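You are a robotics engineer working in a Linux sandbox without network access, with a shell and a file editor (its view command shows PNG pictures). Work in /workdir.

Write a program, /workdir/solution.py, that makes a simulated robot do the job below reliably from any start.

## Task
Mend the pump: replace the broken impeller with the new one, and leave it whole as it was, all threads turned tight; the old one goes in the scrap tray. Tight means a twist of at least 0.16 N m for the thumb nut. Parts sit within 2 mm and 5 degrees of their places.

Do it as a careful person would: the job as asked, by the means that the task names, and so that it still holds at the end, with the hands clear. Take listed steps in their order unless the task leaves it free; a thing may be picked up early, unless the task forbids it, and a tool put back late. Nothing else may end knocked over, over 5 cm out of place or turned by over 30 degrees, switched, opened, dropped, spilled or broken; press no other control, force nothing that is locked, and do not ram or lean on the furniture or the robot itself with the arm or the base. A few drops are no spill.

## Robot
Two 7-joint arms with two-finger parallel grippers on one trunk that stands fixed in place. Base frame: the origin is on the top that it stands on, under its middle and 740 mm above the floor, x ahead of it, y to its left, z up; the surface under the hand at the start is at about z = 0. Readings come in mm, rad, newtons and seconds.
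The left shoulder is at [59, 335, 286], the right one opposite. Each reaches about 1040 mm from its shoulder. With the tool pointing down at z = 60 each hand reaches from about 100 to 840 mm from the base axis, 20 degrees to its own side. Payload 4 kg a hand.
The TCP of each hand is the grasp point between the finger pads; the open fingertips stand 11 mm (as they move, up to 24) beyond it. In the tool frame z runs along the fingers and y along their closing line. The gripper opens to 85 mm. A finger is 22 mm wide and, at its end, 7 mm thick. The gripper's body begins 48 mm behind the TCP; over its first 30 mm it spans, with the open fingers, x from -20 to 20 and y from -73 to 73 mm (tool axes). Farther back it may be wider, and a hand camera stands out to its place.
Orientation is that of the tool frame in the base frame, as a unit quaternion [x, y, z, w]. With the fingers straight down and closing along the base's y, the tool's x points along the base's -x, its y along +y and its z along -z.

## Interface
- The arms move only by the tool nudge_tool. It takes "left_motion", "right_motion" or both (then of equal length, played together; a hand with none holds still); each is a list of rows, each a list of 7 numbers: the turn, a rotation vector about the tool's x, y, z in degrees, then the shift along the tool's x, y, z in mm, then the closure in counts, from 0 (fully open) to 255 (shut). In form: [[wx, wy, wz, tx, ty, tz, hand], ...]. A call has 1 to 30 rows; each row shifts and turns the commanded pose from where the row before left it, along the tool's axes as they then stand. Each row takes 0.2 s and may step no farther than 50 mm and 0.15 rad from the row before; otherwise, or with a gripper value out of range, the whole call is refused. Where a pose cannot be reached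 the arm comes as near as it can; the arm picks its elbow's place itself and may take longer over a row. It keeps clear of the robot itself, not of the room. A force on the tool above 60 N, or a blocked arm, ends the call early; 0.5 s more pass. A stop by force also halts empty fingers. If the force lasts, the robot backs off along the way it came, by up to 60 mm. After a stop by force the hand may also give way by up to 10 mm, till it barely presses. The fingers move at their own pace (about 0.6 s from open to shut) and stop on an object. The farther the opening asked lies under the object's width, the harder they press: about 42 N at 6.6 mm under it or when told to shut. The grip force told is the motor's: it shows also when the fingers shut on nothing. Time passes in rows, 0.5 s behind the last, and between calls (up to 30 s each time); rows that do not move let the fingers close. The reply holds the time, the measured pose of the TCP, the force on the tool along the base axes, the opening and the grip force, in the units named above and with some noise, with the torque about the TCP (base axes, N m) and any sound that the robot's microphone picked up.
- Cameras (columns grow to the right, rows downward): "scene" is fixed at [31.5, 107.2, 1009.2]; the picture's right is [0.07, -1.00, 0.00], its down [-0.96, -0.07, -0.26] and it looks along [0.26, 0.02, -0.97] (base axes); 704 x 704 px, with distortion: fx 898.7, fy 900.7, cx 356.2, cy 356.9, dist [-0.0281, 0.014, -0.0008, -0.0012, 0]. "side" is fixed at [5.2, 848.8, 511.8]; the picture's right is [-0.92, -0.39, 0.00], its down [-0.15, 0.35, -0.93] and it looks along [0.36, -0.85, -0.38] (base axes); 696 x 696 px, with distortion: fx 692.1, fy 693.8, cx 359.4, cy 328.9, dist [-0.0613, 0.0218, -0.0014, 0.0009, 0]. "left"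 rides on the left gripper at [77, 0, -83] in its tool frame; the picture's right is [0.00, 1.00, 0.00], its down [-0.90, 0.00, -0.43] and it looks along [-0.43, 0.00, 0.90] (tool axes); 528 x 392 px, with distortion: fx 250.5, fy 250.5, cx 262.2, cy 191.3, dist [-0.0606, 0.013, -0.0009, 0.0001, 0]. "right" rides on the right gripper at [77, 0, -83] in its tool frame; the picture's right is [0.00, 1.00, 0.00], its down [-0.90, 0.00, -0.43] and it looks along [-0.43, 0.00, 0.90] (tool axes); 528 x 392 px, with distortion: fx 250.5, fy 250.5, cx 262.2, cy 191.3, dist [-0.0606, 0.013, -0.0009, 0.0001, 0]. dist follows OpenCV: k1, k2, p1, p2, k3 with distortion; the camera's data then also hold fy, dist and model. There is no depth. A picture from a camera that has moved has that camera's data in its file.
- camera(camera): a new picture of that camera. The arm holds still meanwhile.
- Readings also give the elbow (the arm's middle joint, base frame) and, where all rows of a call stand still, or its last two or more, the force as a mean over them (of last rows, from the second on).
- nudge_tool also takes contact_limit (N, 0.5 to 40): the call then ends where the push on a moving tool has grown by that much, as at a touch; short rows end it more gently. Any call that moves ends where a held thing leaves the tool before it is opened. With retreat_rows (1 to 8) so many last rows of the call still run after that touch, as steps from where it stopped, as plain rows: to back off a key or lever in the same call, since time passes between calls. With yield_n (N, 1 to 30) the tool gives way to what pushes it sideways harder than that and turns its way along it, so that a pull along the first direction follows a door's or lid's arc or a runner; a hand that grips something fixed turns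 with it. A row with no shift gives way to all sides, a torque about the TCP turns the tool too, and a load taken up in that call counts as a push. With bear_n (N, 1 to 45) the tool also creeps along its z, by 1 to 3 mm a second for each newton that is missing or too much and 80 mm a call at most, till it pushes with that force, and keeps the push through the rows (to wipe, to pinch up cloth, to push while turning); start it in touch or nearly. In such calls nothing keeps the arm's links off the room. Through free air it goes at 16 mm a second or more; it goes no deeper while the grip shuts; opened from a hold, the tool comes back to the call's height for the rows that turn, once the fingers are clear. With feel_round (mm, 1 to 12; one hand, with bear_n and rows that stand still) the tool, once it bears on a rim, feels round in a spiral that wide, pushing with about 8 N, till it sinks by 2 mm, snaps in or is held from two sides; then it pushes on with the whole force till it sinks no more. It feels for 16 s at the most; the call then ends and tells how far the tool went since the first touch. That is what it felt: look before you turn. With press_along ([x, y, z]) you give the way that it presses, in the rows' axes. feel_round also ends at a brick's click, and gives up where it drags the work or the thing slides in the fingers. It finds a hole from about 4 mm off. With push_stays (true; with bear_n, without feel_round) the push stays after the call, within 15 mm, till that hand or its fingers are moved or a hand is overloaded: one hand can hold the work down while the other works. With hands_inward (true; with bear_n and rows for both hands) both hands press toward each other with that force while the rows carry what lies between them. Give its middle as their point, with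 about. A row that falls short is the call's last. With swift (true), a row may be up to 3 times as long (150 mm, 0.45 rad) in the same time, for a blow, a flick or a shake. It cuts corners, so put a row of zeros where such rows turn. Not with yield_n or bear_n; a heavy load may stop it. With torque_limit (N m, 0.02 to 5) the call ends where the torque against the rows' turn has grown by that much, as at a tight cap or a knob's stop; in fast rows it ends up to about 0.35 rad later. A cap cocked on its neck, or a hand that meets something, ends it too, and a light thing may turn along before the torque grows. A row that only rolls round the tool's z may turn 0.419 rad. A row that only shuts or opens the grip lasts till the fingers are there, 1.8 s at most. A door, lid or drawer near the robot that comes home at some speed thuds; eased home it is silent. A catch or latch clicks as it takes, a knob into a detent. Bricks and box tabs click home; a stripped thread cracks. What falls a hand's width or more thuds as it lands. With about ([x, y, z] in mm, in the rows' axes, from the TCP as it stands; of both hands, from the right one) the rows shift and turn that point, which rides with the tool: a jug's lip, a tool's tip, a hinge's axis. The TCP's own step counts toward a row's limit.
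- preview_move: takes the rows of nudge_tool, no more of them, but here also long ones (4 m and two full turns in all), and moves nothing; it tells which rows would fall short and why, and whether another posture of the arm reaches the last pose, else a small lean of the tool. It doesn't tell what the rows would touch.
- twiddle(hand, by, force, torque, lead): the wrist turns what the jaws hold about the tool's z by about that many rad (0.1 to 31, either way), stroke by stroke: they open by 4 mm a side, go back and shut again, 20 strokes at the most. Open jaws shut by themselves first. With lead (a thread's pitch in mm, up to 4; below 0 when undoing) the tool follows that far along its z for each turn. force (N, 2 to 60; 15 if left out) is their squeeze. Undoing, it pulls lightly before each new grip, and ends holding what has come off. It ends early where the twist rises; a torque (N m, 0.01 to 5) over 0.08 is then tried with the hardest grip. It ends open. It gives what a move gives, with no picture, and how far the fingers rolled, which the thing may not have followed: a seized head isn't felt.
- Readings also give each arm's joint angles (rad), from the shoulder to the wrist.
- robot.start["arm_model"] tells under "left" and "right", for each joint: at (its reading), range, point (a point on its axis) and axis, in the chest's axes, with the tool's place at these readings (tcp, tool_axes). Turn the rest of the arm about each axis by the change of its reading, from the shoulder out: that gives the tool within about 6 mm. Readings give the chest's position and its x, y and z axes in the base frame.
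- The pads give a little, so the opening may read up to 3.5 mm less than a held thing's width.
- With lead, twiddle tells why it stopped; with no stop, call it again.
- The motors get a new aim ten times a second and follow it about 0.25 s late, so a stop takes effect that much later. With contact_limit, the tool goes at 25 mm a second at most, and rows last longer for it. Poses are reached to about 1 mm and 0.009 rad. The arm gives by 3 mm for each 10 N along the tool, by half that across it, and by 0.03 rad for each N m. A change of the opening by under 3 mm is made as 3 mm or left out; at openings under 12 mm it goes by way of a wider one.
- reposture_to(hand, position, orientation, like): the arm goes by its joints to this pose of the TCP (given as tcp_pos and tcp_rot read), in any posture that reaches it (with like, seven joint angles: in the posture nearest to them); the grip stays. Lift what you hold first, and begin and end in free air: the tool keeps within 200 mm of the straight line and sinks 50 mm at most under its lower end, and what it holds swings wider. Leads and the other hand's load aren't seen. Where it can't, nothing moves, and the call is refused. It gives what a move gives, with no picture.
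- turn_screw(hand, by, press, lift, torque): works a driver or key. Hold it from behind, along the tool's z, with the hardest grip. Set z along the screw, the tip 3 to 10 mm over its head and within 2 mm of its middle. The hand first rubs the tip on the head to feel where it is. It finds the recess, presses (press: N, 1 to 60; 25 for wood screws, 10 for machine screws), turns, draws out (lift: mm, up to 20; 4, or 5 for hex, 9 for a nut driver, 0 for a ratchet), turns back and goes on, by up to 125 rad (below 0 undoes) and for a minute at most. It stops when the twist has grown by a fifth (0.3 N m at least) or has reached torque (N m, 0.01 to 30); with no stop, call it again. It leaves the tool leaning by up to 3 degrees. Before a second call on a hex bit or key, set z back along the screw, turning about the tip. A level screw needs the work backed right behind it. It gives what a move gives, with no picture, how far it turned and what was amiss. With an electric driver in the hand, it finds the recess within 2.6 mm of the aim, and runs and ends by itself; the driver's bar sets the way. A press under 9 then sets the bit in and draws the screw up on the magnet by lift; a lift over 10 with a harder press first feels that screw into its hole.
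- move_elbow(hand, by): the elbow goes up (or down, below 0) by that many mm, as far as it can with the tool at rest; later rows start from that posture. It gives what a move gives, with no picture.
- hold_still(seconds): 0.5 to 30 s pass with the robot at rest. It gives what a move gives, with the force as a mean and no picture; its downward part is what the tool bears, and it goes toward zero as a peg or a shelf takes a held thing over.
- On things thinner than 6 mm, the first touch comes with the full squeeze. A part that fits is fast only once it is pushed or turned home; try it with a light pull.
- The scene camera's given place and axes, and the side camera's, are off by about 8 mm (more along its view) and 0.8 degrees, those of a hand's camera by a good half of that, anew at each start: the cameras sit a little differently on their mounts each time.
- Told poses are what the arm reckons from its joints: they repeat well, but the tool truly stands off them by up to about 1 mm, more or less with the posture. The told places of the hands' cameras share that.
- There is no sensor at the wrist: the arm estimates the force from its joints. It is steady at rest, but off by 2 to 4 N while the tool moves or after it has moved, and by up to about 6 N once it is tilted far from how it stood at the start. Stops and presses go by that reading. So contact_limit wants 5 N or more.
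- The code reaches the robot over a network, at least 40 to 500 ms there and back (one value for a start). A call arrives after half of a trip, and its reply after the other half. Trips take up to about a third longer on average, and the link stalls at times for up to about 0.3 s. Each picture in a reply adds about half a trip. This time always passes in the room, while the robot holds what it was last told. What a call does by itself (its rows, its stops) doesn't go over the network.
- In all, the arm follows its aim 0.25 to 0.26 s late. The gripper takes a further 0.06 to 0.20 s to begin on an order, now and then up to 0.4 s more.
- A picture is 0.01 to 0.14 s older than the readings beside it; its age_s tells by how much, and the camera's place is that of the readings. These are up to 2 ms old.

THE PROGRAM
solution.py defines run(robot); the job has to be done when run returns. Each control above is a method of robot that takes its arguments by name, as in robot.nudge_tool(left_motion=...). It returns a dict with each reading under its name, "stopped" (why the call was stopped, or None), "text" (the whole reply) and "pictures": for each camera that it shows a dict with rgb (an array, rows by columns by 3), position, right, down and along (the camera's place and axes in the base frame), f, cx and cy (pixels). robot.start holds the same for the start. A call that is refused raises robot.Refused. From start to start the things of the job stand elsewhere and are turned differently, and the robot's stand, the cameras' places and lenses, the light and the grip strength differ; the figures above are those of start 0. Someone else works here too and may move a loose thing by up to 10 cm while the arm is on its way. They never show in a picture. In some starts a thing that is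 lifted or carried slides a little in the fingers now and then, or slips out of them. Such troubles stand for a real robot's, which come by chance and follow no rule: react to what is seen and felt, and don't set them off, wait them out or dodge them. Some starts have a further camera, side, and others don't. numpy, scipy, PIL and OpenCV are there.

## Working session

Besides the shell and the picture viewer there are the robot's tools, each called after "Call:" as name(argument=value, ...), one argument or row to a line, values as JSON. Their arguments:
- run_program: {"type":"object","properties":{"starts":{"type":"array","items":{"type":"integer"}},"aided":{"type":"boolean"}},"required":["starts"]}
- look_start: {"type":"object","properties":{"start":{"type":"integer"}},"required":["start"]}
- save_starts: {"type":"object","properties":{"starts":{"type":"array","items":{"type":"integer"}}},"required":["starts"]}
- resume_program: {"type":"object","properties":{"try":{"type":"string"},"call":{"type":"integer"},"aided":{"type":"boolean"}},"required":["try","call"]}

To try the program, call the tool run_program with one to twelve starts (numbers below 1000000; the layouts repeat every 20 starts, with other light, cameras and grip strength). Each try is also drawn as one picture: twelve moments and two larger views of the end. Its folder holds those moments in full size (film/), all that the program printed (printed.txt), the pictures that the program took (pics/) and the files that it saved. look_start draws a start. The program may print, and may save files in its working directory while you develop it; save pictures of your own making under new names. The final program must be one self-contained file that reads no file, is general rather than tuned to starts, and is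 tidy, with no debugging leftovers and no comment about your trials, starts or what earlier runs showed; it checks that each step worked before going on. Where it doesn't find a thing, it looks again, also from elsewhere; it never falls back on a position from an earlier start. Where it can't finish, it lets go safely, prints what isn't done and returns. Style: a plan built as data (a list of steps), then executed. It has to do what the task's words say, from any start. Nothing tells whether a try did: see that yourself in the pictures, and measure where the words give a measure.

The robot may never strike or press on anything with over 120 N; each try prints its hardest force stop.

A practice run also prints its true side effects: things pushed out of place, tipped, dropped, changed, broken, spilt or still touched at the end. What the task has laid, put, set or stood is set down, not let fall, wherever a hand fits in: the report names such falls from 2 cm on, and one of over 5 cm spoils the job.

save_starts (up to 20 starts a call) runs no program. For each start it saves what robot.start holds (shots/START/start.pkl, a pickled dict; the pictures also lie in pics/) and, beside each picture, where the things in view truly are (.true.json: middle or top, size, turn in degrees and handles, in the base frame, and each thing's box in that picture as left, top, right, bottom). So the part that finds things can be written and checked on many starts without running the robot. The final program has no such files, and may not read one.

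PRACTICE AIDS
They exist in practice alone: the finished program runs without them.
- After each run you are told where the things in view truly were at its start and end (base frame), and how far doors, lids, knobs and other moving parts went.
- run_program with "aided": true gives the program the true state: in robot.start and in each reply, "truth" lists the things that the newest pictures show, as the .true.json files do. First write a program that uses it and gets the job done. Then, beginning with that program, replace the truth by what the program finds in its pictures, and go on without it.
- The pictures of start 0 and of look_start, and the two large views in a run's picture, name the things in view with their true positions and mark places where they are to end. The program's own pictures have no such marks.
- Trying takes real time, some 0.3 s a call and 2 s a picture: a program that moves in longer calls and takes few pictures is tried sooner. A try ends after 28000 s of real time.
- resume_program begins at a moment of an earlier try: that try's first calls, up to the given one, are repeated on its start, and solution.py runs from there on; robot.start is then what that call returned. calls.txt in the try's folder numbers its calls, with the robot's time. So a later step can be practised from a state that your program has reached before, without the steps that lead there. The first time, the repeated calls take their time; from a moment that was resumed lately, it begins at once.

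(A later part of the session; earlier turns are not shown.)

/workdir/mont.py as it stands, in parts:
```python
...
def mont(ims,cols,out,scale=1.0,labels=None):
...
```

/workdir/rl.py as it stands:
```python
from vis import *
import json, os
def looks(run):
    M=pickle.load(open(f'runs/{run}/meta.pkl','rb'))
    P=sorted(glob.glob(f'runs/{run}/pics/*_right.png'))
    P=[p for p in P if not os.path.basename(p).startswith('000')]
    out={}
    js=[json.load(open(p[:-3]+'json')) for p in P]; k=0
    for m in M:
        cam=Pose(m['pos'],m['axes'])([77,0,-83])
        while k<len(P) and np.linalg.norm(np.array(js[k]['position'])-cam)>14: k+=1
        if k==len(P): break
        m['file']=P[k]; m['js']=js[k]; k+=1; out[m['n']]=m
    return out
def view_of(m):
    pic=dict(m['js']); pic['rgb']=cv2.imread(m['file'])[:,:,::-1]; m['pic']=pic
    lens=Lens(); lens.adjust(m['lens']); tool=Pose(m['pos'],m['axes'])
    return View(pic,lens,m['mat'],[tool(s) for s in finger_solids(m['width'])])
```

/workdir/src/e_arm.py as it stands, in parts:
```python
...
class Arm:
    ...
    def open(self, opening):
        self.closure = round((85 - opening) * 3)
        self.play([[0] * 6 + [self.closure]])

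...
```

Call:
run_program(
  starts=[131,141,142,143,145,148,149,150,152,153,154,156],
  aided=true,
)

```text
start 131: the program ran to its end; ended at 2105 s after 1300 calls; force stops 0; side effects: none; picture: runs/029_start131/film.png
truly, at the start (base frame, mm): pump motor middle [367.0, -189.0, 61.0], turned -90.0 degrees; new impeller middle [116.0, -210.0, 8.0], turned -139.0 degrees; coin trap middle [367.0, -189.0, 86.0], turned -90.0 degrees; pump housing middle [367.0, -206.0, 97.0], turned -90.0 degrees; clamp ring middle [367.0, -178.0, 116.0], turned -90.0 degrees; lock cap middle [367.0, -189.0, 94.0], turned -90.0 degrees; thumb nut middle [411.0, -215.0, 123.0], turned -90.0 degrees; thumb nut middle [367.0, -138.0, 123.0], turned -90.0 degrees; thumb nut middle [323.0, -215.0, 123.0], turned -90.0 degrees; broken impeller middle [367.0, -189.0, 79.0], turned -90.0 degrees; scrap tray top [146.0, -77.0, 4.0], turned -138.0 degrees; pump leaflet middle [589.0, 90.0, 133.0], turned -90.0 degrees; pointer post middle [450.0, -580.0, 30.0], turned 0.0 degrees; wheel disc middle [290.0, -445.0, 16.0], turned 14.0 degrees; wheel stand middle [531.0, -460.0, 50.0], turned 0.0 degrees; prize wheel leaflet middle [675.0, -237.0, 133.0], turned 0.0 degrees
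truly, at the end (base frame, mm): pump motor middle [377.0, -189.0, 61.0], turned -90.0 degrees; new impeller middle [377.0, -189.0, 79.0], turned -149.0 degrees; coin trap middle [377.0, -189.0, 86.0], turned -90.0 degrees; pump housing middle [377.0, -206.0, 96.0], turned -90.0 degrees; clamp ring middle [377.0, -178.0, 116.0], turned -90.0 degrees; lock cap middle [377.0, -189.0, 94.0], turned -105.0 degrees; thumb nut middle [421.0, -215.0, 123.0], turned 84.0 degrees; thumb nut middle [377.0, -138.0, 123.0], turned 92.0 degrees; thumb nut middle [333.0, -215.0, 123.0], turned -179.0 degrees; broken impeller middle [145.0, -78.0, 12.0], turned -16.0 degrees; scrap tray top [146.0, -77.0, 4.0], turned -138.0 degrees; scrap tray middle [146.0, -77.0, 11.0], turned -138.0 degrees; small tier middle [310.0, 145.0, 12.0], turned -90.0 degrees; switch knob middle [220.0, 165.0, 9.0], turned -20.0 degrees; crown middle [415.0, 140.0, 9.0], turned -90.0 degrees; fountain base middle [338.0, 440.0, 40.0], turned -90.0 degrees
The pump is mended.
robot 2105 s, real 1572 s, cpu 35, calls 1300, pictures 164

start 141: the program ran to its end; ended at 1849 s after 820 calls; force stops 0; side effects: none; picture: runs/029_start141/film.png
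truly, at the start (base frame, mm): pump motor middle [321.0, -49.0, 61.0], turned -98.0 degrees; new impeller middle [123.0, -39.0, 8.0], turned 101.0 degrees; coin trap middle [320.0, -49.0, 86.0], turned -98.0 degrees; pump housing middle [318.0, -65.0, 97.0], turned -98.0 degrees; clamp ring middle [322.0, -38.0, 116.0], turned -98.0 degrees; lock cap middle [321.0, -49.0, 94.0], turned -98.0 degrees; thumb nut middle [361.0, -81.0, 123.0], turned -98.0 degrees; thumb nut middle [328.0, 1.0, 123.0], turned -98.0 degrees; thumb nut middle [273.0, -68.0, 123.0], turned -98.0 degrees; broken impeller middle [320.0, -49.0, 79.0], turned -98.0 degrees; scrap tray top [112.0, 148.0, 4.0], turned -101.0 degrees; pump leaflet middle [589.0, 240.0, 133.0], turned -90.0 degrees; wheel stand middle [531.0, -310.0, 50.0], turned 0.0 degrees; wheel disc middle [290.0, -295.0, 16.0], turned 14.0 degrees; prize wheel leaflet middle [675.0, -87.0, 133.0], turned 0.0 degrees; crown middle [415.0, 290.0, 9.0], turned -90.0 degrees
truly, at the end (base frame, mm): pump motor middle [322.0, -49.0, 61.0], turned -98.0 degrees; new impeller middle [322.0, -49.0, 79.0], turned 142.0 degrees; coin trap middle [321.0, -49.0, 86.0], turned -99.0 degrees; pump housing middle [319.0, -66.0, 96.0], turned -98.0 degrees; clamp ring middle [323.0, -38.0, 116.0], turned -98.0 degrees; lock cap middle [322.0, -49.0, 94.0], turned -52.0 degrees; thumb nut middle [362.0, -80.0, 123.0], turned 49.0 degrees; thumb nut middle [329.0, 2.0, 123.0], turned 59.0 degrees; thumb nut middle [274.0, -67.0, 123.0], turned 75.0 degrees; broken impeller middle [112.0, 148.0, 12.0], turned -76.0 degrees; scrap tray top [112.0, 148.0, 4.0], turned -101.0 degrees; scrap tray middle [112.0, 148.0, 11.0], turned -101.0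 degrees; medium tier middle [253.0, 420.0, 13.0], turned -90.0 degrees; wheel disc middle [290.0, -295.0, 16.0], turned 14.0 degrees; fountain base middle [338.0, 590.0, 40.0], turned -90.0 degrees; large tier middle [400.0, 410.0, 13.0], turned -90.0 degrees
The pump is mended.
robot 1849 s, real 1402 s, cpu 32, calls 820, pictures 146

start 142: the program ran to its end; ended at 709 s after 320 calls; force stops 0; side effects: none; picture: runs/029_start142/film.png
truly, at the start (base frame, mm): pump motor middle [330.0, 23.0, 61.0], turned -101.0 degrees; new impeller middle [136.0, -58.0, 8.0], turned 5.0 degrees; coin trap middle [330.0, 23.0, 86.0], turned -101.0 degrees; pump housing middle [327.0, 6.0, 97.0], turned -101.0 degrees; clamp ring middle [332.0, 34.0, 116.0], turned -101.0 degrees; lock cap middle [330.0, 23.0, 94.0], turned -101.0 degrees; thumb nut middle [369.0, -11.0, 123.0], turned -101.0 degrees; thumb nut middle [340.0, 73.0, 123.0], turned -101.0 degrees; thumb nut middle [282.0, 6.0, 123.0], turned -101.0 degrees; broken impeller middle [330.0, 23.0, 79.0], turned -101.0 degrees; scrap tray top [155.0, 62.0, 4.0], turned 11.0 degrees; pump leaflet middle [589.0, 240.0, 133.0], turned -90.0 degrees; crown middle [415.0, 290.0, 9.0], turned -90.0 degrees; prize wheel leaflet middle [675.0, -86.0, 133.0], turned 0.0 degrees; small tier middle [310.0, 295.0, 12.0], turned -90.0 degrees; wheel stand middle [531.0, -310.0, 50.0], turned 0.0 degrees
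truly, at the end (base frame, mm): pump motor middle [330.0, 23.0, 61.0], turned -101.0 degrees; new impeller middle [136.0, -58.0, 8.0], turned 5.0 degrees; coin trap middle [331.0, 23.0, 86.0], turned -101.0 degrees; pump housing middle [327.0, 6.0, 97.0], turned -101.0 degrees; clamp ring middle [250.0, -183.0, 8.0], turned 56.0 degrees; lock cap middle [330.0, 23.0, 94.0], turned -101.0 degrees; thumb nut middle [380.0, 140.0, 11.0], turned -18.0 degrees; thumb nut middle [240.0, 110.0, 11.0], turned 81.0 degrees; thumb nut middle [320.0, 160.0, 11.0], turned 23.0 degrees; broken impeller middle [331.0, 23.0, 79.0], turned -101.0 degrees; scrap tray top [155.0, 62.0, 4.0], turned 11.0 degrees; wheel disc middle [290.0, -295.0, 16.0], turned 14.0 degrees; scrap tray middle [155.0, 62.0, 11.0], turned 11.0 degrees; pointer middle [325.0, -430.0, 5.0], turned 6.0 degrees; wheel stand middle [531.0, -310.0, 50.0], turned 0.0 degrees; pointer post middle [450.0, -430.0, 30.0], turned 0.0 degrees
609 Could not take off the clamp ring: the fingers are empty
643 Could not take off the clamp ring: the clamp ring does not stay put
675 Could not take off the clamp ring: the clamp ring does not stay put
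708 Could not take off the clamp ring: the clamp ring does not stay put
Not done: take off the clamp ring; take off the housing; take off the coin trap; take off the lock cap; put the broken impeller in the scrap tray; put on the new impeller; put on the lock cap; put on the coin trap; put on the housing; put on the clamp ring; screw on thumb nut 3; screw on thumb nut 2; screw on thumb nut 1; tighten thumb nut 1; tighten thumb nut 2; tighten thumb nut 3; tighten thumb nut 1 once more; tighten thumb nut 2 once more; tighten thumb nut 3 once more; look the work over; take the hand away
robot 709 s, real 559 s, cpu 33, calls 320, pictures 65

start 143: the program ran to its end; ended at 1789 s after 840 calls; force stops 0; side effects: none; picture: runs/029_start143/film.png
truly, at the start (base frame, mm): pump motor middle [274.0, -107.0, 61.0], turned -84.0 degrees; new impeller middle [424.0, -211.0, 8.0], turned 3.0 degrees; coin trap middle [274.0, -107.0, 86.0], turned -84.0 degrees; pump housing middle [276.0, -123.0, 97.0], turned -84.0 degrees; clamp ring middle [273.0, -95.0, 116.0], turned -84.0 degrees; lock cap middle [274.0, -107.0, 94.0], turned -84.0 degrees; thumb nut middle [321.0, -128.0, 123.0], turned -84.0 degrees; thumb nut middle [269.0, -56.0, 123.0], turned -84.0 degrees; thumb nut middle [233.0, -136.0, 123.0], turned -84.0 degrees; broken impeller middle [274.0, -107.0, 79.0], turned -84.0 degrees; scrap tray top [227.0, 66.0, 4.0], turned -83.0 degrees; pointer post middle [450.0, -530.0, 30.0], turned 0.0 degrees; wheel disc middle [290.0, -395.0, 16.0], turned 14.0 degrees; wheel stand middle [531.0, -410.0, 50.0], turned 0.0 degrees; pump leaflet middle [589.0, 140.0, 133.0], turned -90.0 degrees; pointer middle [325.0, -530.0,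 5.0], turned 6.0 degrees
truly, at the end (base frame, mm): pump motor middle [275.0, -106.0, 61.0], turned -84.0 degrees; new impeller middle [275.0, -106.0, 79.0], turned -83.0 degrees; pump housing middle [277.0, -122.0, 96.0], turned -84.0 degrees; clamp ring middle [275.0, -95.0, 116.0], turned -84.0 degrees; lock cap middle [275.0, -106.0, 94.0], turned -98.0 degrees; thumb nut middle [322.0, -127.0, 123.0], turned 74.0 degrees; thumb nut middle [270.0, -56.0, 123.0], turned 97.0 degrees; thumb nut middle [234.0, -137.0, 123.0], turned 87.0 degrees; broken impeller middle [226.0, 67.0, 12.0], turned -105.0 degrees; scrap tray top [227.0, 66.0, 4.0], turned -83.0 degrees; scrap tray middle [227.0, 66.0, 11.0], turned -83.0 degrees; small tier middle [310.0, 195.0, 12.0], turned -90.0 degrees; fountain base middle [338.0, 490.0, 40.0], turned -90.0 degrees; switch knob middle [220.0, 215.0, 9.0], turned -20.0 degrees; crown middle [415.0, 190.0, 9.0], turned -90.0 degrees; medium tier middle [253.0, 320.0, 13.0], turned -90.0 degrees
The pump is mended.
robot 1789 s, real 1350 s, cpu 33, calls 840, pictures 150

start 145: the program ran to its end; ended at 701 s after 289 calls; force stops 0; side effects: none; picture: runs/029_start145/film.png
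truly, at the start (base frame, mm): pump motor middle [205.0, -52.0, 61.0], turned -125.0 degrees; new impeller middle [364.0, 153.0, 8.0], turned 129.0 degrees; pump housing middle [195.0, -66.0, 97.0], turned -125.0 degrees; clamp ring middle [211.0, -43.0, 116.0], turned -125.0 degrees; lock cap middle [205.0, -52.0, 94.0], turned -125.0 degrees; thumb nut middle [226.0, -99.0, 123.0], turned -125.0 degrees; thumb nut middle [234.0, -11.0, 123.0], turned -125.0 degrees; thumb nut middle [154.0, -47.0, 123.0], turned -125.0 degrees; broken impeller middle [205.0, -52.0, 79.0], turned -125.0 degrees; scrap tray top [242.0, 147.0, 4.0], turned -17.0 degrees; wheel stand middle [531.0, -310.0, 50.0], turned 0.0 degrees; pointer post middle [450.0, -430.0, 30.0], turned 0.0 degrees; pointer nut middle [580.0, -430.0, 10.0], turned 0.0 degrees; prize wedge middle [700.0, -375.0, 6.0], turned -92.0 degrees; prize wedge middle [700.0, -275.0, 6.0], turned -87.0 degrees; prize wheel leaflet middle [675.0, -87.0, 133.0], turned 0.0 degrees
truly, at the end (base frame, mm): pump motor middle [205.0, -52.0, 61.0], turned -125.0 degrees; new impeller middle [364.0, 153.0, 8.0], turned 129.0 degrees; pump housing middle [195.0, -66.0, 97.0], turned -124.0 degrees; clamp ring middle [380.0, 7.0, 8.0], turned -150.0 degrees; lock cap middle [205.0, -52.0, 94.0], turned -125.0 degrees; thumb nut middle [150.0, 71.0, 11.0], turned 47.0 degrees; thumb nut middle [280.0, 60.0, 11.0], turned -11.0 degrees; thumb nut middle [331.0, -99.0, 11.0], turned -40.0 degrees; broken impeller middle [205.0, -52.0, 79.0], turned -125.0 degrees; scrap tray top [242.0, 147.0, 4.0], turned -17.0 degrees; wheel disc middle [290.0, -295.0, 16.0], turned 14.0 degrees; scrap tray middle [242.0, 147.0, 11.0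], turned -17.0 degrees; medium tier middle [253.0, 420.0, 13.0], turned -90.0 degrees; large tier middle [400.0, 410.0, 13.0], turned -90.0 degrees; fountain base middle [338.0, 590.0, 40.0], turned -90.0 degrees; switch knob middle [220.0, 315.0, 9.0], turned -20.0 degrees
678 Could not take off the housing: the fingers are empty
696 Could not take off the housing: the hand cannot get at the housing
699 Could not take off the housing: the hand cannot get at the housing
700 Could not take off the housing: the hand cannot get at the housing
Not done: take off the housing; take off the coin trap; take off the lock cap; put the broken impeller in the scrap tray; put on the new impeller; put on the lock cap; put on the coin trap; put on the housing; put on the clamp ring; screw on thumb nut 3; screw on thumb nut 2; screw on thumb nut 1; tighten thumb nut 1; tighten thumb nut 2; tighten thumb nut 3; tighten thumb nut 1 once more; tighten thumb nut 2 once more; tighten thumb nut 3 once more; look the work over; take the hand away
robot 701 s, real 517 s, cpu 19, calls 289, pictures 45

start 148: the program ran to its end; ended at 1928 s after 819 calls; force stops 0; side effects: none; picture: runs/029_start148/film.png
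truly, at the start (base frame, mm): pump motor middle [227.0, -105.0, 61.0], turned -99.0 degrees; new impeller middle [385.0, -158.0, 8.0], turned -17.0 degrees; pump housing middle [224.0, -122.0, 97.0], turned -99.0 degrees; clamp ring middle [228.0, -94.0, 116.0], turned -99.0 degrees; lock cap middle [227.0, -105.0, 94.0], turned -99.0 degrees; thumb nut middle [266.0, -137.0, 123.0], turned -99.0 degrees; thumb nut middle [235.0, -55.0, 123.0], turned -99.0 degrees; thumb nut middle [179.0, -124.0, 123.0], turned -99.0 degrees; broken impeller middle [227.0, -105.0, 79.0], turned -99.0 degrees; scrap tray top [268.0, 78.0, 4.0], turned -96.0 degrees; pump leaflet middle [589.0, 140.0, 133.0], turned -90.0 degrees; wheel stand middle [531.0, -410.0, 50.0], turned 0.0 degrees; wheel disc middle [290.0, -395.0, 16.0], turned 14.0 degrees; pointer post middle [450.0, -530.0, 30.0], turned 0.0 degrees; pointer middle [325.0, -530.0, 5.0], turned 6.0 degrees; pointer nut middle [580.0, -530.0, 10.0], turned 0.0 degrees
truly, at the end (base frame, mm): pump motor middle [225.0, -104.0, 61.0], turned -99.0 degrees; new impeller middle [225.0, -103.0, 79.0], turned -39.0 degrees; pump housing middle [222.0, -120.0, 96.0], turned -99.0 degrees; clamp ring middle [227.0, -92.0, 116.0], turned -98.0 degrees; lock cap middle [225.0, -104.0, 94.0], turned -114.0 degrees; thumb nut middle [264.0, -136.0, 123.0], turned 50.0 degrees; thumb nut middle [233.0, -53.0, 123.0], turned 73.0 degrees; thumb nut middle [177.0, -122.0, 123.0], turned 70.0 degrees; broken impeller middle [268.0, 78.0, 12.0], turned -105.0 degrees; scrap tray top [268.0, 78.0, 4.0], turned -96.0 degrees; scrap tray middle [268.0, 78.0, 11.0], turned -96.0 degrees; small tier middle [310.0, 195.0, 12.0],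 turned -90.0 degrees; fountain base middle [338.0, 490.0, 40.0], turned -90.0 degrees; switch knob middle [220.0, 215.0, 9.0], turned -20.0 degrees; crown middle [415.0, 190.0, 9.0], turned -90.0 degrees; medium tier middle [253.0, 320.0, 13.0], turned -90.0 degrees
The pump is mended.
robot 1928 s, real 1396 s, cpu 32, calls 819, pictures 146

start 149: the program ran to its end; ended at 1763 s after 847 calls; force stops 0; side effects: none; picture: runs/029_start149/film.png
truly, at the start (base frame, mm): pump motor middle [245.0, 5.0, 61.0], turned -93.0 degrees; new impeller middle [281.0, -181.0, 8.0], turned -164.0 degrees; coin trap middle [245.0, 5.0, 86.0], turned -93.0 degrees; pump housing middle [244.0, -11.0, 97.0], turned -93.0 degrees; clamp ring middle [246.0, 17.0, 116.0], turned -93.0 degrees; lock cap middle [245.0, 5.0, 94.0], turned -93.0 degrees; thumb nut middle [287.0, -23.0, 123.0], turned -93.0 degrees; thumb nut middle [248.0, 56.0, 123.0], turned -93.0 degrees; thumb nut middle [199.0, -18.0, 123.0], turned -93.0 degrees; broken impeller middle [245.0, 5.0, 79.0], turned -93.0 degrees; scrap tray top [182.0, 157.0, 4.0], turned -96.0 degrees; pump leaflet middle [589.0, 190.0, 133.0], turned -90.0 degrees; crown middle [415.0, 240.0, 9.0], turned -90.0 degrees; small tier middle [310.0, 245.0, 12.0], turned -90.0 degrees; large tier middle [400.0, 360.0, 13.0], turned -90.0 degrees; switch knob middle [220.0, 265.0, 9.0], turned -20.0 degrees
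truly, at the end (base frame, mm): pump motor middle [244.0, 7.0, 61.0], turned -94.0 degrees; new impeller middle [243.0, 7.0, 79.0], turned -32.0 degrees; coin trap middle [244.0, 7.0, 86.0], turned -94.0 degrees; pump housing middle [242.0, -9.0, 96.0], turned -93.0 degrees; clamp ring middle [244.0, 19.0, 116.0], turned -93.0 degrees; lock cap middle [244.0, 7.0, 94.0], turned -93.0 degrees; thumb nut middle [286.0, -22.0, 123.0], turned 54.0 degrees; thumb nut middle [247.0, 58.0, 123.0], turned 74.0 degrees; thumb nut middle [198.0, -16.0, 123.0], turned 72.0 degrees; broken impeller middle [182.0, 158.0, 12.0], turned -90.0 degrees; scrap tray top [182.0, 157.0, 4.0], turned -96.0 degrees; scrap tray middle [182.0, 157.0, 11.0], turned -96.0 degrees; fountain base middle [337.0, 540.0, 40.0], turned -90.0 degrees; medium tier middle [253.0, 370.0, 13.0], turned -90.0 degrees; small tier middle [310.0, 245.0, 12.0], turned -90.0 degrees; auger middle [230.0, 690.0, 79.0], turned -70.0 degrees
The pump is mended.
robot 1763 s, real 1319 s, cpu 35, calls 847, pictures 152

start 150: the program ran to its end; ended at 2009 s after 833 calls; force stops 0; side effects: none; picture: runs/029_start150/film.png
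truly, at the start (base frame, mm): pump motor middle [282.0, -60.0, 61.0], turned -78.0 degrees; new impeller middle [142.0, -153.0, 8.0], turned 59.0 degrees; coin trap middle [282.0, -60.0, 86.0], turned -78.0 degrees; pump housing middle [285.0, -76.0, 97.0], turned -78.0 degrees; clamp ring middle [279.0, -49.0, 116.0], turned -78.0 degrees; lock cap middle [282.0, -60.0, 94.0], turned -78.0 degrees; thumb nut middle [330.0, -76.0, 123.0], turned -78.0 degrees; thumb nut middle [271.0, -10.0, 123.0], turned -78.0 degrees; thumb nut middle [244.0, -94.0, 123.0], turned -78.0 degrees; broken impeller middle [282.0, -60.0, 79.0], turned -78.0 degrees; scrap tray top [255.0, 100.0, 4.0], turned -90.0 degrees; prize wheel leaflet middle [675.0, -187.0, 133.0], turned 0.0 degrees; wheel stand middle [531.0, -410.0, 50.0], turned 0.0 degrees; pump leaflet middle [589.0, 140.0, 133.0], turned -90.0 degrees; crown middle [415.0, 190.0, 9.0], turned -90.0 degrees; small tier middle [310.0, 195.0, 12.0], turned -90.0 degrees
truly, at the end (base frame, mm): pump motor middle [280.0, -60.0, 61.0], turned -77.0 degrees; new impeller middle [280.0, -60.0, 79.0], turned 103.0 degrees; coin trap middle [279.0, -60.0, 86.0], turned -77.0 degrees; pump housing middle [283.0, -76.0, 96.0], turned -77.0 degrees; clamp ring middle [277.0, -49.0, 116.0], turned -77.0 degrees; lock cap middle [280.0, -60.0, 94.0], turned -77.0 degrees; thumb nut middle [328.0, -74.0, 123.0], turned 76.0 degrees; thumb nut middle [268.0, -10.0, 123.0], turned 104.0 degrees; thumb nut middle [242.0, -94.0, 123.0], turned 101.0 degrees; broken impeller middle [255.0, 100.0, 12.0], turned -105.0 degrees; scrap tray top [255.0, 100.0, 4.0], turned -90.0 degrees; scrap tray middle [255.0, 100.0, 11.0], turned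 -90.0 degrees; small tier middle [310.0, 195.0, 12.0], turned -90.0 degrees; fountain base middle [338.0, 490.0, 40.0], turned -90.0 degrees; switch knob middle [220.0, 215.0, 9.0], turned -20.0 degrees; crown middle [415.0, 190.0, 9.0], turned -90.0 degrees
The pump is mended.
robot 2008 s, real 1421 s, cpu 34, calls 833, pictures 150

start 152: the program ran to its end; ended at 1059 s after 469 calls; force stops 0; side effects: none; picture: runs/029_start152/film.png
truly, at the start (base frame, mm): pump motor middle [364.0, -69.0, 61.0], turned -91.0 degrees; new impeller middle [182.0, -3.0, 8.0], turned 6.0 degrees; coin trap middle [364.0, -69.0, 86.0], turned -91.0 degrees; pump housing middle [364.0, -85.0, 97.0], turned -91.0 degrees; clamp ring middle [364.0, -57.0, 116.0], turned -91.0 degrees; lock cap middle [364.0, -69.0, 94.0], turned -91.0 degrees; thumb nut middle [408.0, -95.0, 123.0], turned -91.0 degrees; thumb nut middle [364.0, -18.0, 123.0], turned -91.0 degrees; thumb nut middle [319.0, -94.0, 123.0], turned -91.0 degrees; broken impeller middle [364.0, -69.0, 79.0], turned -91.0 degrees; scrap tray top [193.0, 115.0, 4.0], turned -107.0 degrees; pump leaflet middle [589.0, 140.0, 133.0], turned -90.0 degrees; crown middle [415.0, 190.0, 9.0], turned -90.0 degrees; small tier middle [310.0, 195.0, 12.0], turned -90.0 degrees; prize wheel leaflet middle [675.0, -187.0, 133.0], turned 0.0 degrees; scrap tray middle [193.0, 115.0, 11.0], turned -107.0 degrees
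truly, at the end (base frame, mm): pump motor middle [364.0, -68.0, 61.0], turned -90.0 degrees; new impeller middle [182.0, -3.0, 8.0], turned 6.0 degrees; coin trap middle [364.0, -69.0, 86.0], turned -90.0 degrees; pump housing middle [363.0, -85.0, 97.0], turned -93.0 degrees; clamp ring middle [320.0, -180.0, 13.0], turned -6.0 degrees; lock cap middle [364.0, -68.0, 94.0], turned -90.0 degrees; thumb nut middle [400.0, 50.0, 11.0], turned -22.0 degrees; thumb nut middle [241.0, -81.0, 11.0], turned 77.0 degrees; thumb nut middle [330.0, 60.0, 11.0], turned 51.0 degrees; broken impeller middle [364.0, -68.0, 79.0], turned -90.0 degrees; scrap tray top [193.0, 115.0, 4.0], turned -107.0 degrees; prize wheel leaflet middle [675.0, -187.0, 133.0], turned 0.0 degrees; wheel disc middle [290.0, -395.0, 16.0], turned 14.0 degrees; wheel stand middle [531.0, -410.0, 50.0], turned 0.0 degrees; fountain base middle [338.0, 490.0, 40.0], turned -90.0 degrees; auger middle [230.0, 640.0, 79.0], turned -70.0 degrees
705 Could not take off the clamp ring: the fingers are empty
823 Could not take off the clamp ring: the clamp ring does not stay put
935 Could not take off the clamp ring: the clamp ring does not stay put
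1056 Could not take off the clamp ring: the clamp ring does not stay put
Not done: take off the clamp ring; take off the housing; take off the coin trap; take off the lock cap; put the broken impeller in the scrap tray; put on the new impeller; put on the lock cap; put on the coin trap; put on the housing; put on the clamp ring; screw on thumb nut 3; screw on thumb nut 2; screw on thumb nut 1; tighten thumb nut 1; tighten thumb nut 2; tighten thumb nut 3; tighten thumb nut 1 once more; tighten thumb nut 2 once more; tighten thumb nut 3 once more; look the work over; take the hand away
robot 1058 s, real 731 s, cpu 57, calls 469, pictures 97

start 153: the program ran to its end; ended at 1879 s after 819 calls; force stops 0; side effects: none; picture: runs/029_start153/film.png
truly, at the start (base frame, mm): pump motor middle [355.0, 46.0, 61.0], turned -94.0 degrees; new impeller middle [389.0, -127.0, 8.0], turned 38.0 degrees; coin trap middle [355.0, 46.0, 86.0], turned -94.0 degrees; pump housing middle [354.0, 30.0, 97.0], turned -94.0 degrees; clamp ring middle [356.0, 58.0, 116.0], turned -94.0 degrees; lock cap middle [355.0, 46.0, 94.0], turned -94.0 degrees; thumb nut middle [397.0, 18.0, 123.0], turned -94.0 degrees; thumb nut middle [359.0, 97.0, 123.0], turned -94.0 degrees; thumb nut middle [309.0, 24.0, 123.0], turned -94.0 degrees; broken impeller middle [355.0, 46.0, 79.0], turned -94.0 degrees; scrap tray top [145.0, 36.0, 4.0], turned -109.0 degrees; crown middle [415.0, 190.0, 9.0], turned -90.0 degrees; pump leaflet middle [589.0, 140.0, 133.0], turned -90.0 degrees; large tier middle [400.0, 310.0, 13.0], turned -90.0 degrees; small tier middle [310.0, 195.0, 12.0], turned -90.0 degrees; medium tier middle [253.0, 320.0, 13.0], turned -90.0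 degrees
truly, at the end (base frame, mm): pump motor middle [355.0, 46.0, 61.0], turned -94.0 degrees; new impeller middle [355.0, 46.0, 79.0], turned -36.0 degrees; coin trap middle [355.0, 46.0, 86.0], turned -94.0 degrees; pump housing middle [355.0, 30.0, 96.0], turned -94.0 degrees; clamp ring middle [356.0, 58.0, 116.0], turned -94.0 degrees; lock cap middle [355.0, 46.0, 94.0], turned -108.0 degrees; thumb nut middle [398.0, 18.0, 123.0], turned 72.0 degrees; thumb nut middle [359.0, 97.0, 123.0], turned 81.0 degrees; thumb nut middle [309.0, 24.0, 123.0], turned 94.0 degrees; broken impeller middle [145.0, 37.0, 12.0], turned -150.0 degrees; scrap tray top [145.0, 36.0, 4.0], turned -109.0 degrees; scrap tray middle [145.0, 36.0, 11.0], turned -109.0 degrees; small tier middle [310.0, 195.0, 12.0], turned -90.0 degrees; fountain base middle [338.0, 490.0, 40.0], turned -90.0 degrees; switch knob middle [220.0, 215.0, 9.0], turned -20.0 degrees; auger middle [230.0, 640.0, 79.0], turned -70.0 degrees
The pump is mended.
robot 1879 s, real 1444 s, cpu 32, calls 819, pictures 145

start 154: the program ran to its end; ended at 1821 s after 813 calls; force stops 0; side effects: none; picture: runs/029_start154/film.png
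truly, at the start (base frame, mm): pump motor middle [187.0, -25.0, 61.0], turned -89.0 degrees; new impeller middle [388.0, -111.0, 8.0], turned 61.0 degrees; coin trap middle [187.0, -25.0, 86.0], turned -89.0 degrees; pump housing middle [187.0, -42.0, 97.0], turned -89.0 degrees; clamp ring middle [187.0, -14.0, 116.0], turned -89.0 degrees; lock cap middle [187.0, -25.0, 94.0], turned -89.0 degrees; thumb nut middle [232.0, -50.0, 123.0], turned -89.0 degrees; thumb nut middle [186.0, 25.0, 123.0], turned -89.0 degrees; thumb nut middle [143.0, -52.0, 123.0], turned -89.0 degrees; broken impeller middle [187.0, -25.0, 79.0], turned -89.0 degrees; scrap tray top [352.0, 125.0, 4.0], turned -61.0 degrees; scrap tray middle [352.0, 125.0, 11.0], turned -61.0 degrees; pump leaflet middle [589.0, 190.0, 133.0], turned -90.0 degrees; crown middle [415.0, 240.0, 9.0], turned -90.0 degrees; small tier middle [310.0, 245.0, 12.0], turned -90.0 degrees; switch knob middle [220.0, 265.0, 9.0], turned -20.0 degrees
truly, at the end (base frame, mm): pump motor middle [188.0, -26.0, 61.0], turned -90.0 degrees; new impeller middle [188.0, -25.0, 79.0], turned 28.0 degrees; pump housing middle [187.0, -41.0, 96.0], turned -90.0 degrees; clamp ring middle [187.0, -13.0, 116.0], turned -90.0 degrees; lock cap middle [188.0, -26.0, 94.0], turned -89.0 degrees; thumb nut middle [232.0, -51.0, 123.0], turned 60.0 degrees; thumb nut middle [187.0, 25.0, 123.0], turned 76.0 degrees; thumb nut middle [143.0, -51.0, 123.0], turned 94.0 degrees; broken impeller middle [353.0, 125.0, 12.0], turned -105.0 degrees; scrap tray top [352.0, 125.0, 4.0], turned -61.0 degrees; scrap tray middle [352.0, 125.0, 11.0], turned -61.0 degrees; fountain base middle [338.0, 540.0, 40.0], turned -90.0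 degrees; medium tier middle [253.0, 370.0, 13.0], turned -90.0 degrees; small tier middle [310.0, 245.0, 12.0], turned -90.0 degrees; auger middle [230.0, 690.0, 79.0], turned -70.0 degrees; large tier middle [400.0, 360.0, 13.0], turned -90.0 degrees
The pump is mended.
robot 1820 s, real 1294 s, cpu 35, calls 813, pictures 146

start 156: the program ran to its end; ended at 1790 s after 806 calls; force stops 0; side effects: none; picture: runs/029_start156/film.png
truly, at the start (base frame, mm): pump motor middle [309.0, -59.0, 61.0], turned -84.0 degrees; new impeller middle [316.0, -232.0, 8.0], turned -31.0 degrees; coin trap middle [309.0, -59.0, 86.0], turned -84.0 degrees; pump housing middle [311.0, -75.0, 97.0], turned -84.0 degrees; clamp ring middle [308.0, -47.0, 116.0], turned -84.0 degrees; lock cap middle [309.0, -59.0, 94.0], turned -84.0 degrees; thumb nut middle [356.0, -80.0, 123.0], turned -84.0 degrees; thumb nut middle [304.0, -8.0, 123.0], turned -84.0 degrees; thumb nut middle [268.0, -88.0, 123.0], turned -84.0 degrees; broken impeller middle [309.0, -59.0, 79.0], turned -84.0 degrees; scrap tray top [147.0, 62.0, 4.0], turned -75.0 degrees; pump leaflet middle [589.0, 140.0, 133.0], turned -90.0 degrees; crown middle [415.0, 190.0, 9.0], turned -90.0 degrees; small tier middle [310.0, 195.0, 12.0], turned -90.0 degrees; large tier middle [400.0, 310.0, 13.0], turned -90.0 degrees; prize wheel leaflet middle [675.0, -187.0, 133.0], turned 0.0 degrees
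truly, at the end (base frame, mm): pump motor middle [310.0, -60.0, 61.0], turned -83.0 degrees; new impeller middle [310.0, -60.0, 79.0], turned -22.0 degrees; coin trap middle [310.0, -60.0, 86.0], turned -83.0 degrees; pump housing middle [313.0, -77.0, 96.0], turned -82.0 degrees; clamp ring middle [309.0, -49.0, 116.0], turned -83.0 degrees; lock cap middle [310.0, -60.0, 94.0], turned -83.0 degrees; thumb nut middle [357.0, -80.0, 123.0], turned 56.0 degrees; thumb nut middle [303.0, -9.0, 123.0], turned 94.0 degrees; thumb nut middle [269.0, -91.0, 123.0], turned 87.0 degrees; broken impeller middle [148.0, 62.0, 12.0], turned -135.0 degrees; scrap tray top [147.0, 62.0, 4.0], turned -75.0 degrees; scrap tray middle [147.0, 62.0, 11.0], turned -75.0 degrees; small tier middle [310.0, 195.0, 12.0], turned -90.0 degrees; fountain base middle [338.0, 490.0, 40.0], turned -90.0 degrees; auger middle [230.0, 640.0, 79.0], turned -70.0 degrees; switch knob middle [220.0, 215.0, 9.0], turned -20.0 degrees
The pump is mended.
robot 1790 s, real 1370 s, cpu 32, calls 806, pictures 144
```

```bash
cd /workdir; python rep.py $(ls runs | tail -1 | cut -c1-3)
```

```text
029_start131 grip 43.4 [249, 263, 355] [175, 184, 272] [174, 182, 271]
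029_start141 grip 37.9 [227, 238, 256] [147, 161, 175] [147, 157, 173]
  #401 SEEK the lock cap -> [131.9 38.2 0. ] err=[-0.1 -0.8] dyaw=89 z=0 tilt=0
029_start142 grip 33.8
  #255 !nudge_tool stopped in row 6 (right hand): the held thing left the tool; the commanded pose is now the measured one rolled=None p=[ 337.7 -132.4 178.1] w=0.0 q=[ 0.4 0.3 -0.3 2. 0.1 0.8
  #255 ** TROUBLE the fingers are empty [play < move < travel < set_down < take_off]
  #261 SEEK the clamp ring -> [ 255.9 -176.3 -0. ] err=[-0.6 -3. ] dyaw=0 z=0 tilt=180
  #265 SEEK the clamp ring -> [ 257.1 -175.7 -0. ] err=[ 0.6 -2.3] dyaw=-0 z=0 tilt=180
  #269 SEEK the clamp ring -> [ 256.6 -175.7 -0. ] err=[ 0.2 -2.3] dyaw=-0 z=0 tilt=180
  #273 SEEK the clamp ring -> [ 257. -175.5 -0. ] err=[ 0.5 -2.1] dyaw=-0 z=0 tilt=180
  #277 SEEK the clamp ring -> [ 257.2 -175.5 -0. ] err=[ 0.7 -2.1] dyaw=-0 z=0 tilt=180
  #277 ** TROUBLE the clamp ring does not stay put [reach_for < pick < take_off]
  #282 SEEK the clamp ring -> [ 256.9 -175.8 -0. ] err=[ 0.4 -2.4] dyaw=0 z=0 tilt=180
  #286 SEEK the clamp ring -> [ 257. -175.6 -0. ] err=[ 0.6 -2.2] dyaw=-0 z=0 tilt=180
  #290 SEEK the clamp ring -> [ 256.7 -175.6 -0. ] err=[ 0.2 -2.3] dyaw=-0 z=0 tilt=180
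  #294 SEEK the clamp ring -> [ 256.8 -175.4 -0. ] err=[ 0.3 -2.1] dyaw=-0 z=0 tilt=180
  #298 SEEK the clamp ring -> [ 256.9 -176. -0. ] err=[ 0.4 -2.6] dyaw=-0 z=0 tilt=180
  #298 ** TROUBLE the clamp ring does not stay put [reach_for < pick < take_off]
  #303 SEEK the clamp ring -> [ 256.8 -175.8 -0. ] err=[ 0.3 -2.4] dyaw=-0 z=0 tilt=180
  #307 SEEK the clamp ring -> [ 256.7 -175.6 -0. ] err=[ 0.2 -2.3] dyaw=-0 z=0 tilt=180
  #311 SEEK the clamp ring -> [ 256.9 -175.7 -0. ] err=[ 0.4 -2.4] dyaw=-0 z=0 tilt=180
  #315 SEEK the clamp ring -> [ 256.4 -175.7 -0. ] err=[-0. -2.3] dyaw=-0 z=0 tilt=180
  #319 SEEK the clamp ring -> [ 256.9 -175.8 -0. ] err=[ 0.4 -2.4] dyaw=-0 z=0 tilt=180
  #319 ** TROUBLE the clamp ring does not stay put [reach_for < pick < take_off]
029_start143 grip 30.1 [259, 259, 254] [159, 184, 173] [158, 181, 171]
029_start145 grip 37.6
  #276 !nudge_tool stopped in row 10 (right hand): the held thing left the tool; the commanded pose is now the measured one rolled=None p=[204.6 -52.6 170.8] w=0.0 q=[ 0.6 0.3 -0.6 2.1 0.2 0.8
  #276 ** TROUBLE the fingers are empty [play < move < lift < pick < take_off]
  #286 SEEK the housing -> [ 67.1 -332.3 0. ] err=[-137. -279.7] dyaw=48 z=66 tilt=0
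  #286 ** TROUBLE the hand cannot get at the housing [take_off]
  #287 ** TROUBLE the hand cannot get at the housing [take_off]
  #288 ** TROUBLE the hand cannot get at the housing [take_off]
029_start148 grip 41.1 [252, 254, 255] [149, 177, 171] [149, 172, 169]
  #423 SEEK the coin trap -> [ 401.8 -192.7 -0. ] err=[-1.2 0.3] dyaw=121 z=0 tilt=0
029_start149 grip 34.0 [244, 248, 245] [148, 172, 166] [148, 168, 166]
  #366 SEEK the new impeller -> [ 221.9 -112.1 -0. ] err=[-0.1 -0.1] dyaw=0 z=0 tilt=0
029_start150 grip 33.6 [253, 264, 260] [153, 185, 178] [153, 181, 178]
  #377 put on the new impeller: slide +3.6 z=60.9 true  z=60 tilt=0
029_start152 grip 38.9
  #237 unscrew thumb nut 2: slide +3.8 z=61.6 true  z=61 tilt=1
  #333 !nudge_tool stopped in row 5 (right hand): the held thing left the tool; the commanded pose is now the measured one rolled=None p=[ 353.8 -204.4 178.3] w=0.0 q=[ 0.1 0.2 -0.3 2.1 0.1 0.
  #333 ** TROUBLE the fingers are empty [play < move < travel < set_down < take_off]
  #343 SEEK the clamp ring -> [ 330.8 -183.1 -0. ] err=[-0.8 -1.9] dyaw=0 z=-10 tilt=165
  #352 SEEK the clamp ring -> [ 330.5 -183.3 -0. ] err=[-1.1 -2.1] dyaw=0 z=-10 tilt=165
  #361 SEEK the clamp ring -> [ 330.7 -183. -0. ] err=[-0.8 -1.8] dyaw=0 z=-10 tilt=165
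  #370 SEEK the clamp ring -> [ 330.5 -183. -0. ] err=[-1. -1.8] dyaw=0 z=-10 tilt=165
  #379 SEEK the clamp ring -> [ 330.5 -183.2 -0. ] err=[-1. -2.] dyaw=0 z=-10 tilt=165
  #379 ** TROUBLE the clamp ring does not stay put [reach_for < pick < take_off]
  #389 SEEK the clamp ring -> [ 330.7 -183. -0. ] err=[-0.8 -1.7] dyaw=0 z=-10 tilt=165
  #396 SEEK the clamp ring -> [ 329.8 -184.8 -0. ] err=[-1.7 -3.6] dyaw=1 z=-10 tilt=165
  #404 SEEK the clamp ring -> [ 330.7 -183. -0. ] err=[-0.9 -1.8] dyaw=0 z=-10 tilt=165
  #413 SEEK the clamp ring -> [ 330.4 -183.3 -0. ] err=[-1.1 -2.1] dyaw=0 z=-10 tilt=165
  #422 SEEK the clamp ring -> [ 330.6 -182.9 -0. ] err=[-1. -1.7] dyaw=0 z=-10 tilt=165
  #422 ** TROUBLE the clamp ring does not stay put [reach_for < pick < take_off]
  #432 SEEK the clamp ring -> [ 330.5 -183. -0. ] err=[-1. -1.8] dyaw=0 z=-10 tilt=165
  #441 SEEK the clamp ring -> [ 330.6 -183.1 -0. ] err=[-0.9 -1.9] dyaw=0 z=-10 tilt=165
  #450 SEEK the clamp ring -> [ 330.4 -183.1 -0. ] err=[-1.2 -1.9] dyaw=0 z=-10 tilt=165
  #459 SEEK the clamp ring -> [ 330.6 -183.2 -0. ] err=[-0.9 -2. ] dyaw=0 z=-10 tilt=165
  #468 SEEK the clamp ring -> [ 330.6 -183.3 -0. ] err=[-1. -2.] dyaw=0 z=-10 tilt=165
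  #468 ** TROUBLE the clamp ring does not stay put [reach_for < pick < take_off]
029_start153 grip 41.4 [55, 255, 182] [167, 182, 187] [166, 175, 188]
029_start154 grip 39.4 [248, 247, 269] [151, 168, 185] [150, 166, 184]
  #477 SEEK the clamp ring -> [ 83.1 192.2 0. ] err=[ 0.1 -0.2] dyaw=1 z=0 tilt=0
029_start156 grip 37.7 [238, 256, 266] [139, 179, 171] [139, 177, 170]
```

```bash
cd /workdir; grep -l "left the tool" runs/*/trace.txt runs/*/printed.txt 2>/dev/null | head; grep -h -B3 "left the tool" runs/01*/trace.txt | cut -c1-200 | head; python - <<'EOF'
from rl import *
ims=[];lab=[]
for run,ns in (('029_start142',(265,)),('029_start152',(343,352))):
    L=looks(run)
    for n in ns:
        k=max(x for x in L if x<=n); ims.append(L[k]['file']); lab.append(f'{run[-3:]} {k}')
L=looks('029_start141')
for l in open('runs/029_start141/trace.txt'):
    if 'take_hold broken' in l or 'sight broken' in l:
        n=int(l.split()[1][1:]); ims.append(L[n]['file']); lab.append(n); print([t for t in L[n]['truth'] if 'broken' in t['name']])
mont(ims[:6],3,'v/m.png',1.0,lab)
EOF
```

```text
runs/029_start142/trace.txt
runs/029_start145/trace.txt
runs/029_start152/trace.txt
runs/016_start1/printed.txt
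runs/016_start6/printed.txt
[{'name': 'broken impeller', 'centre': [321.0, -49.0, 79.0], 'size': [46.0, 46.0, 16.0], 'yaw': -99.0, 'tilt': 1, 'foot_top_z': [71.0, 87.0]}]
[{'name': 'broken impeller', 'centre': [112.0, 148.0, 12.0], 'size': [46.0, 46.0, 16.0], 'yaw': -76.0, 'tilt': 0, 'foot_top_z': [4.0, 20.0]}]
[{'name': 'broken impeller', 'centre': [112.0, 148.0, 12.0], 'size': [46.0, 46.0, 16.0], 'yaw': -76.0, 'tilt': 0, 'foot_top_z': [4.0, 20.0]}]
```

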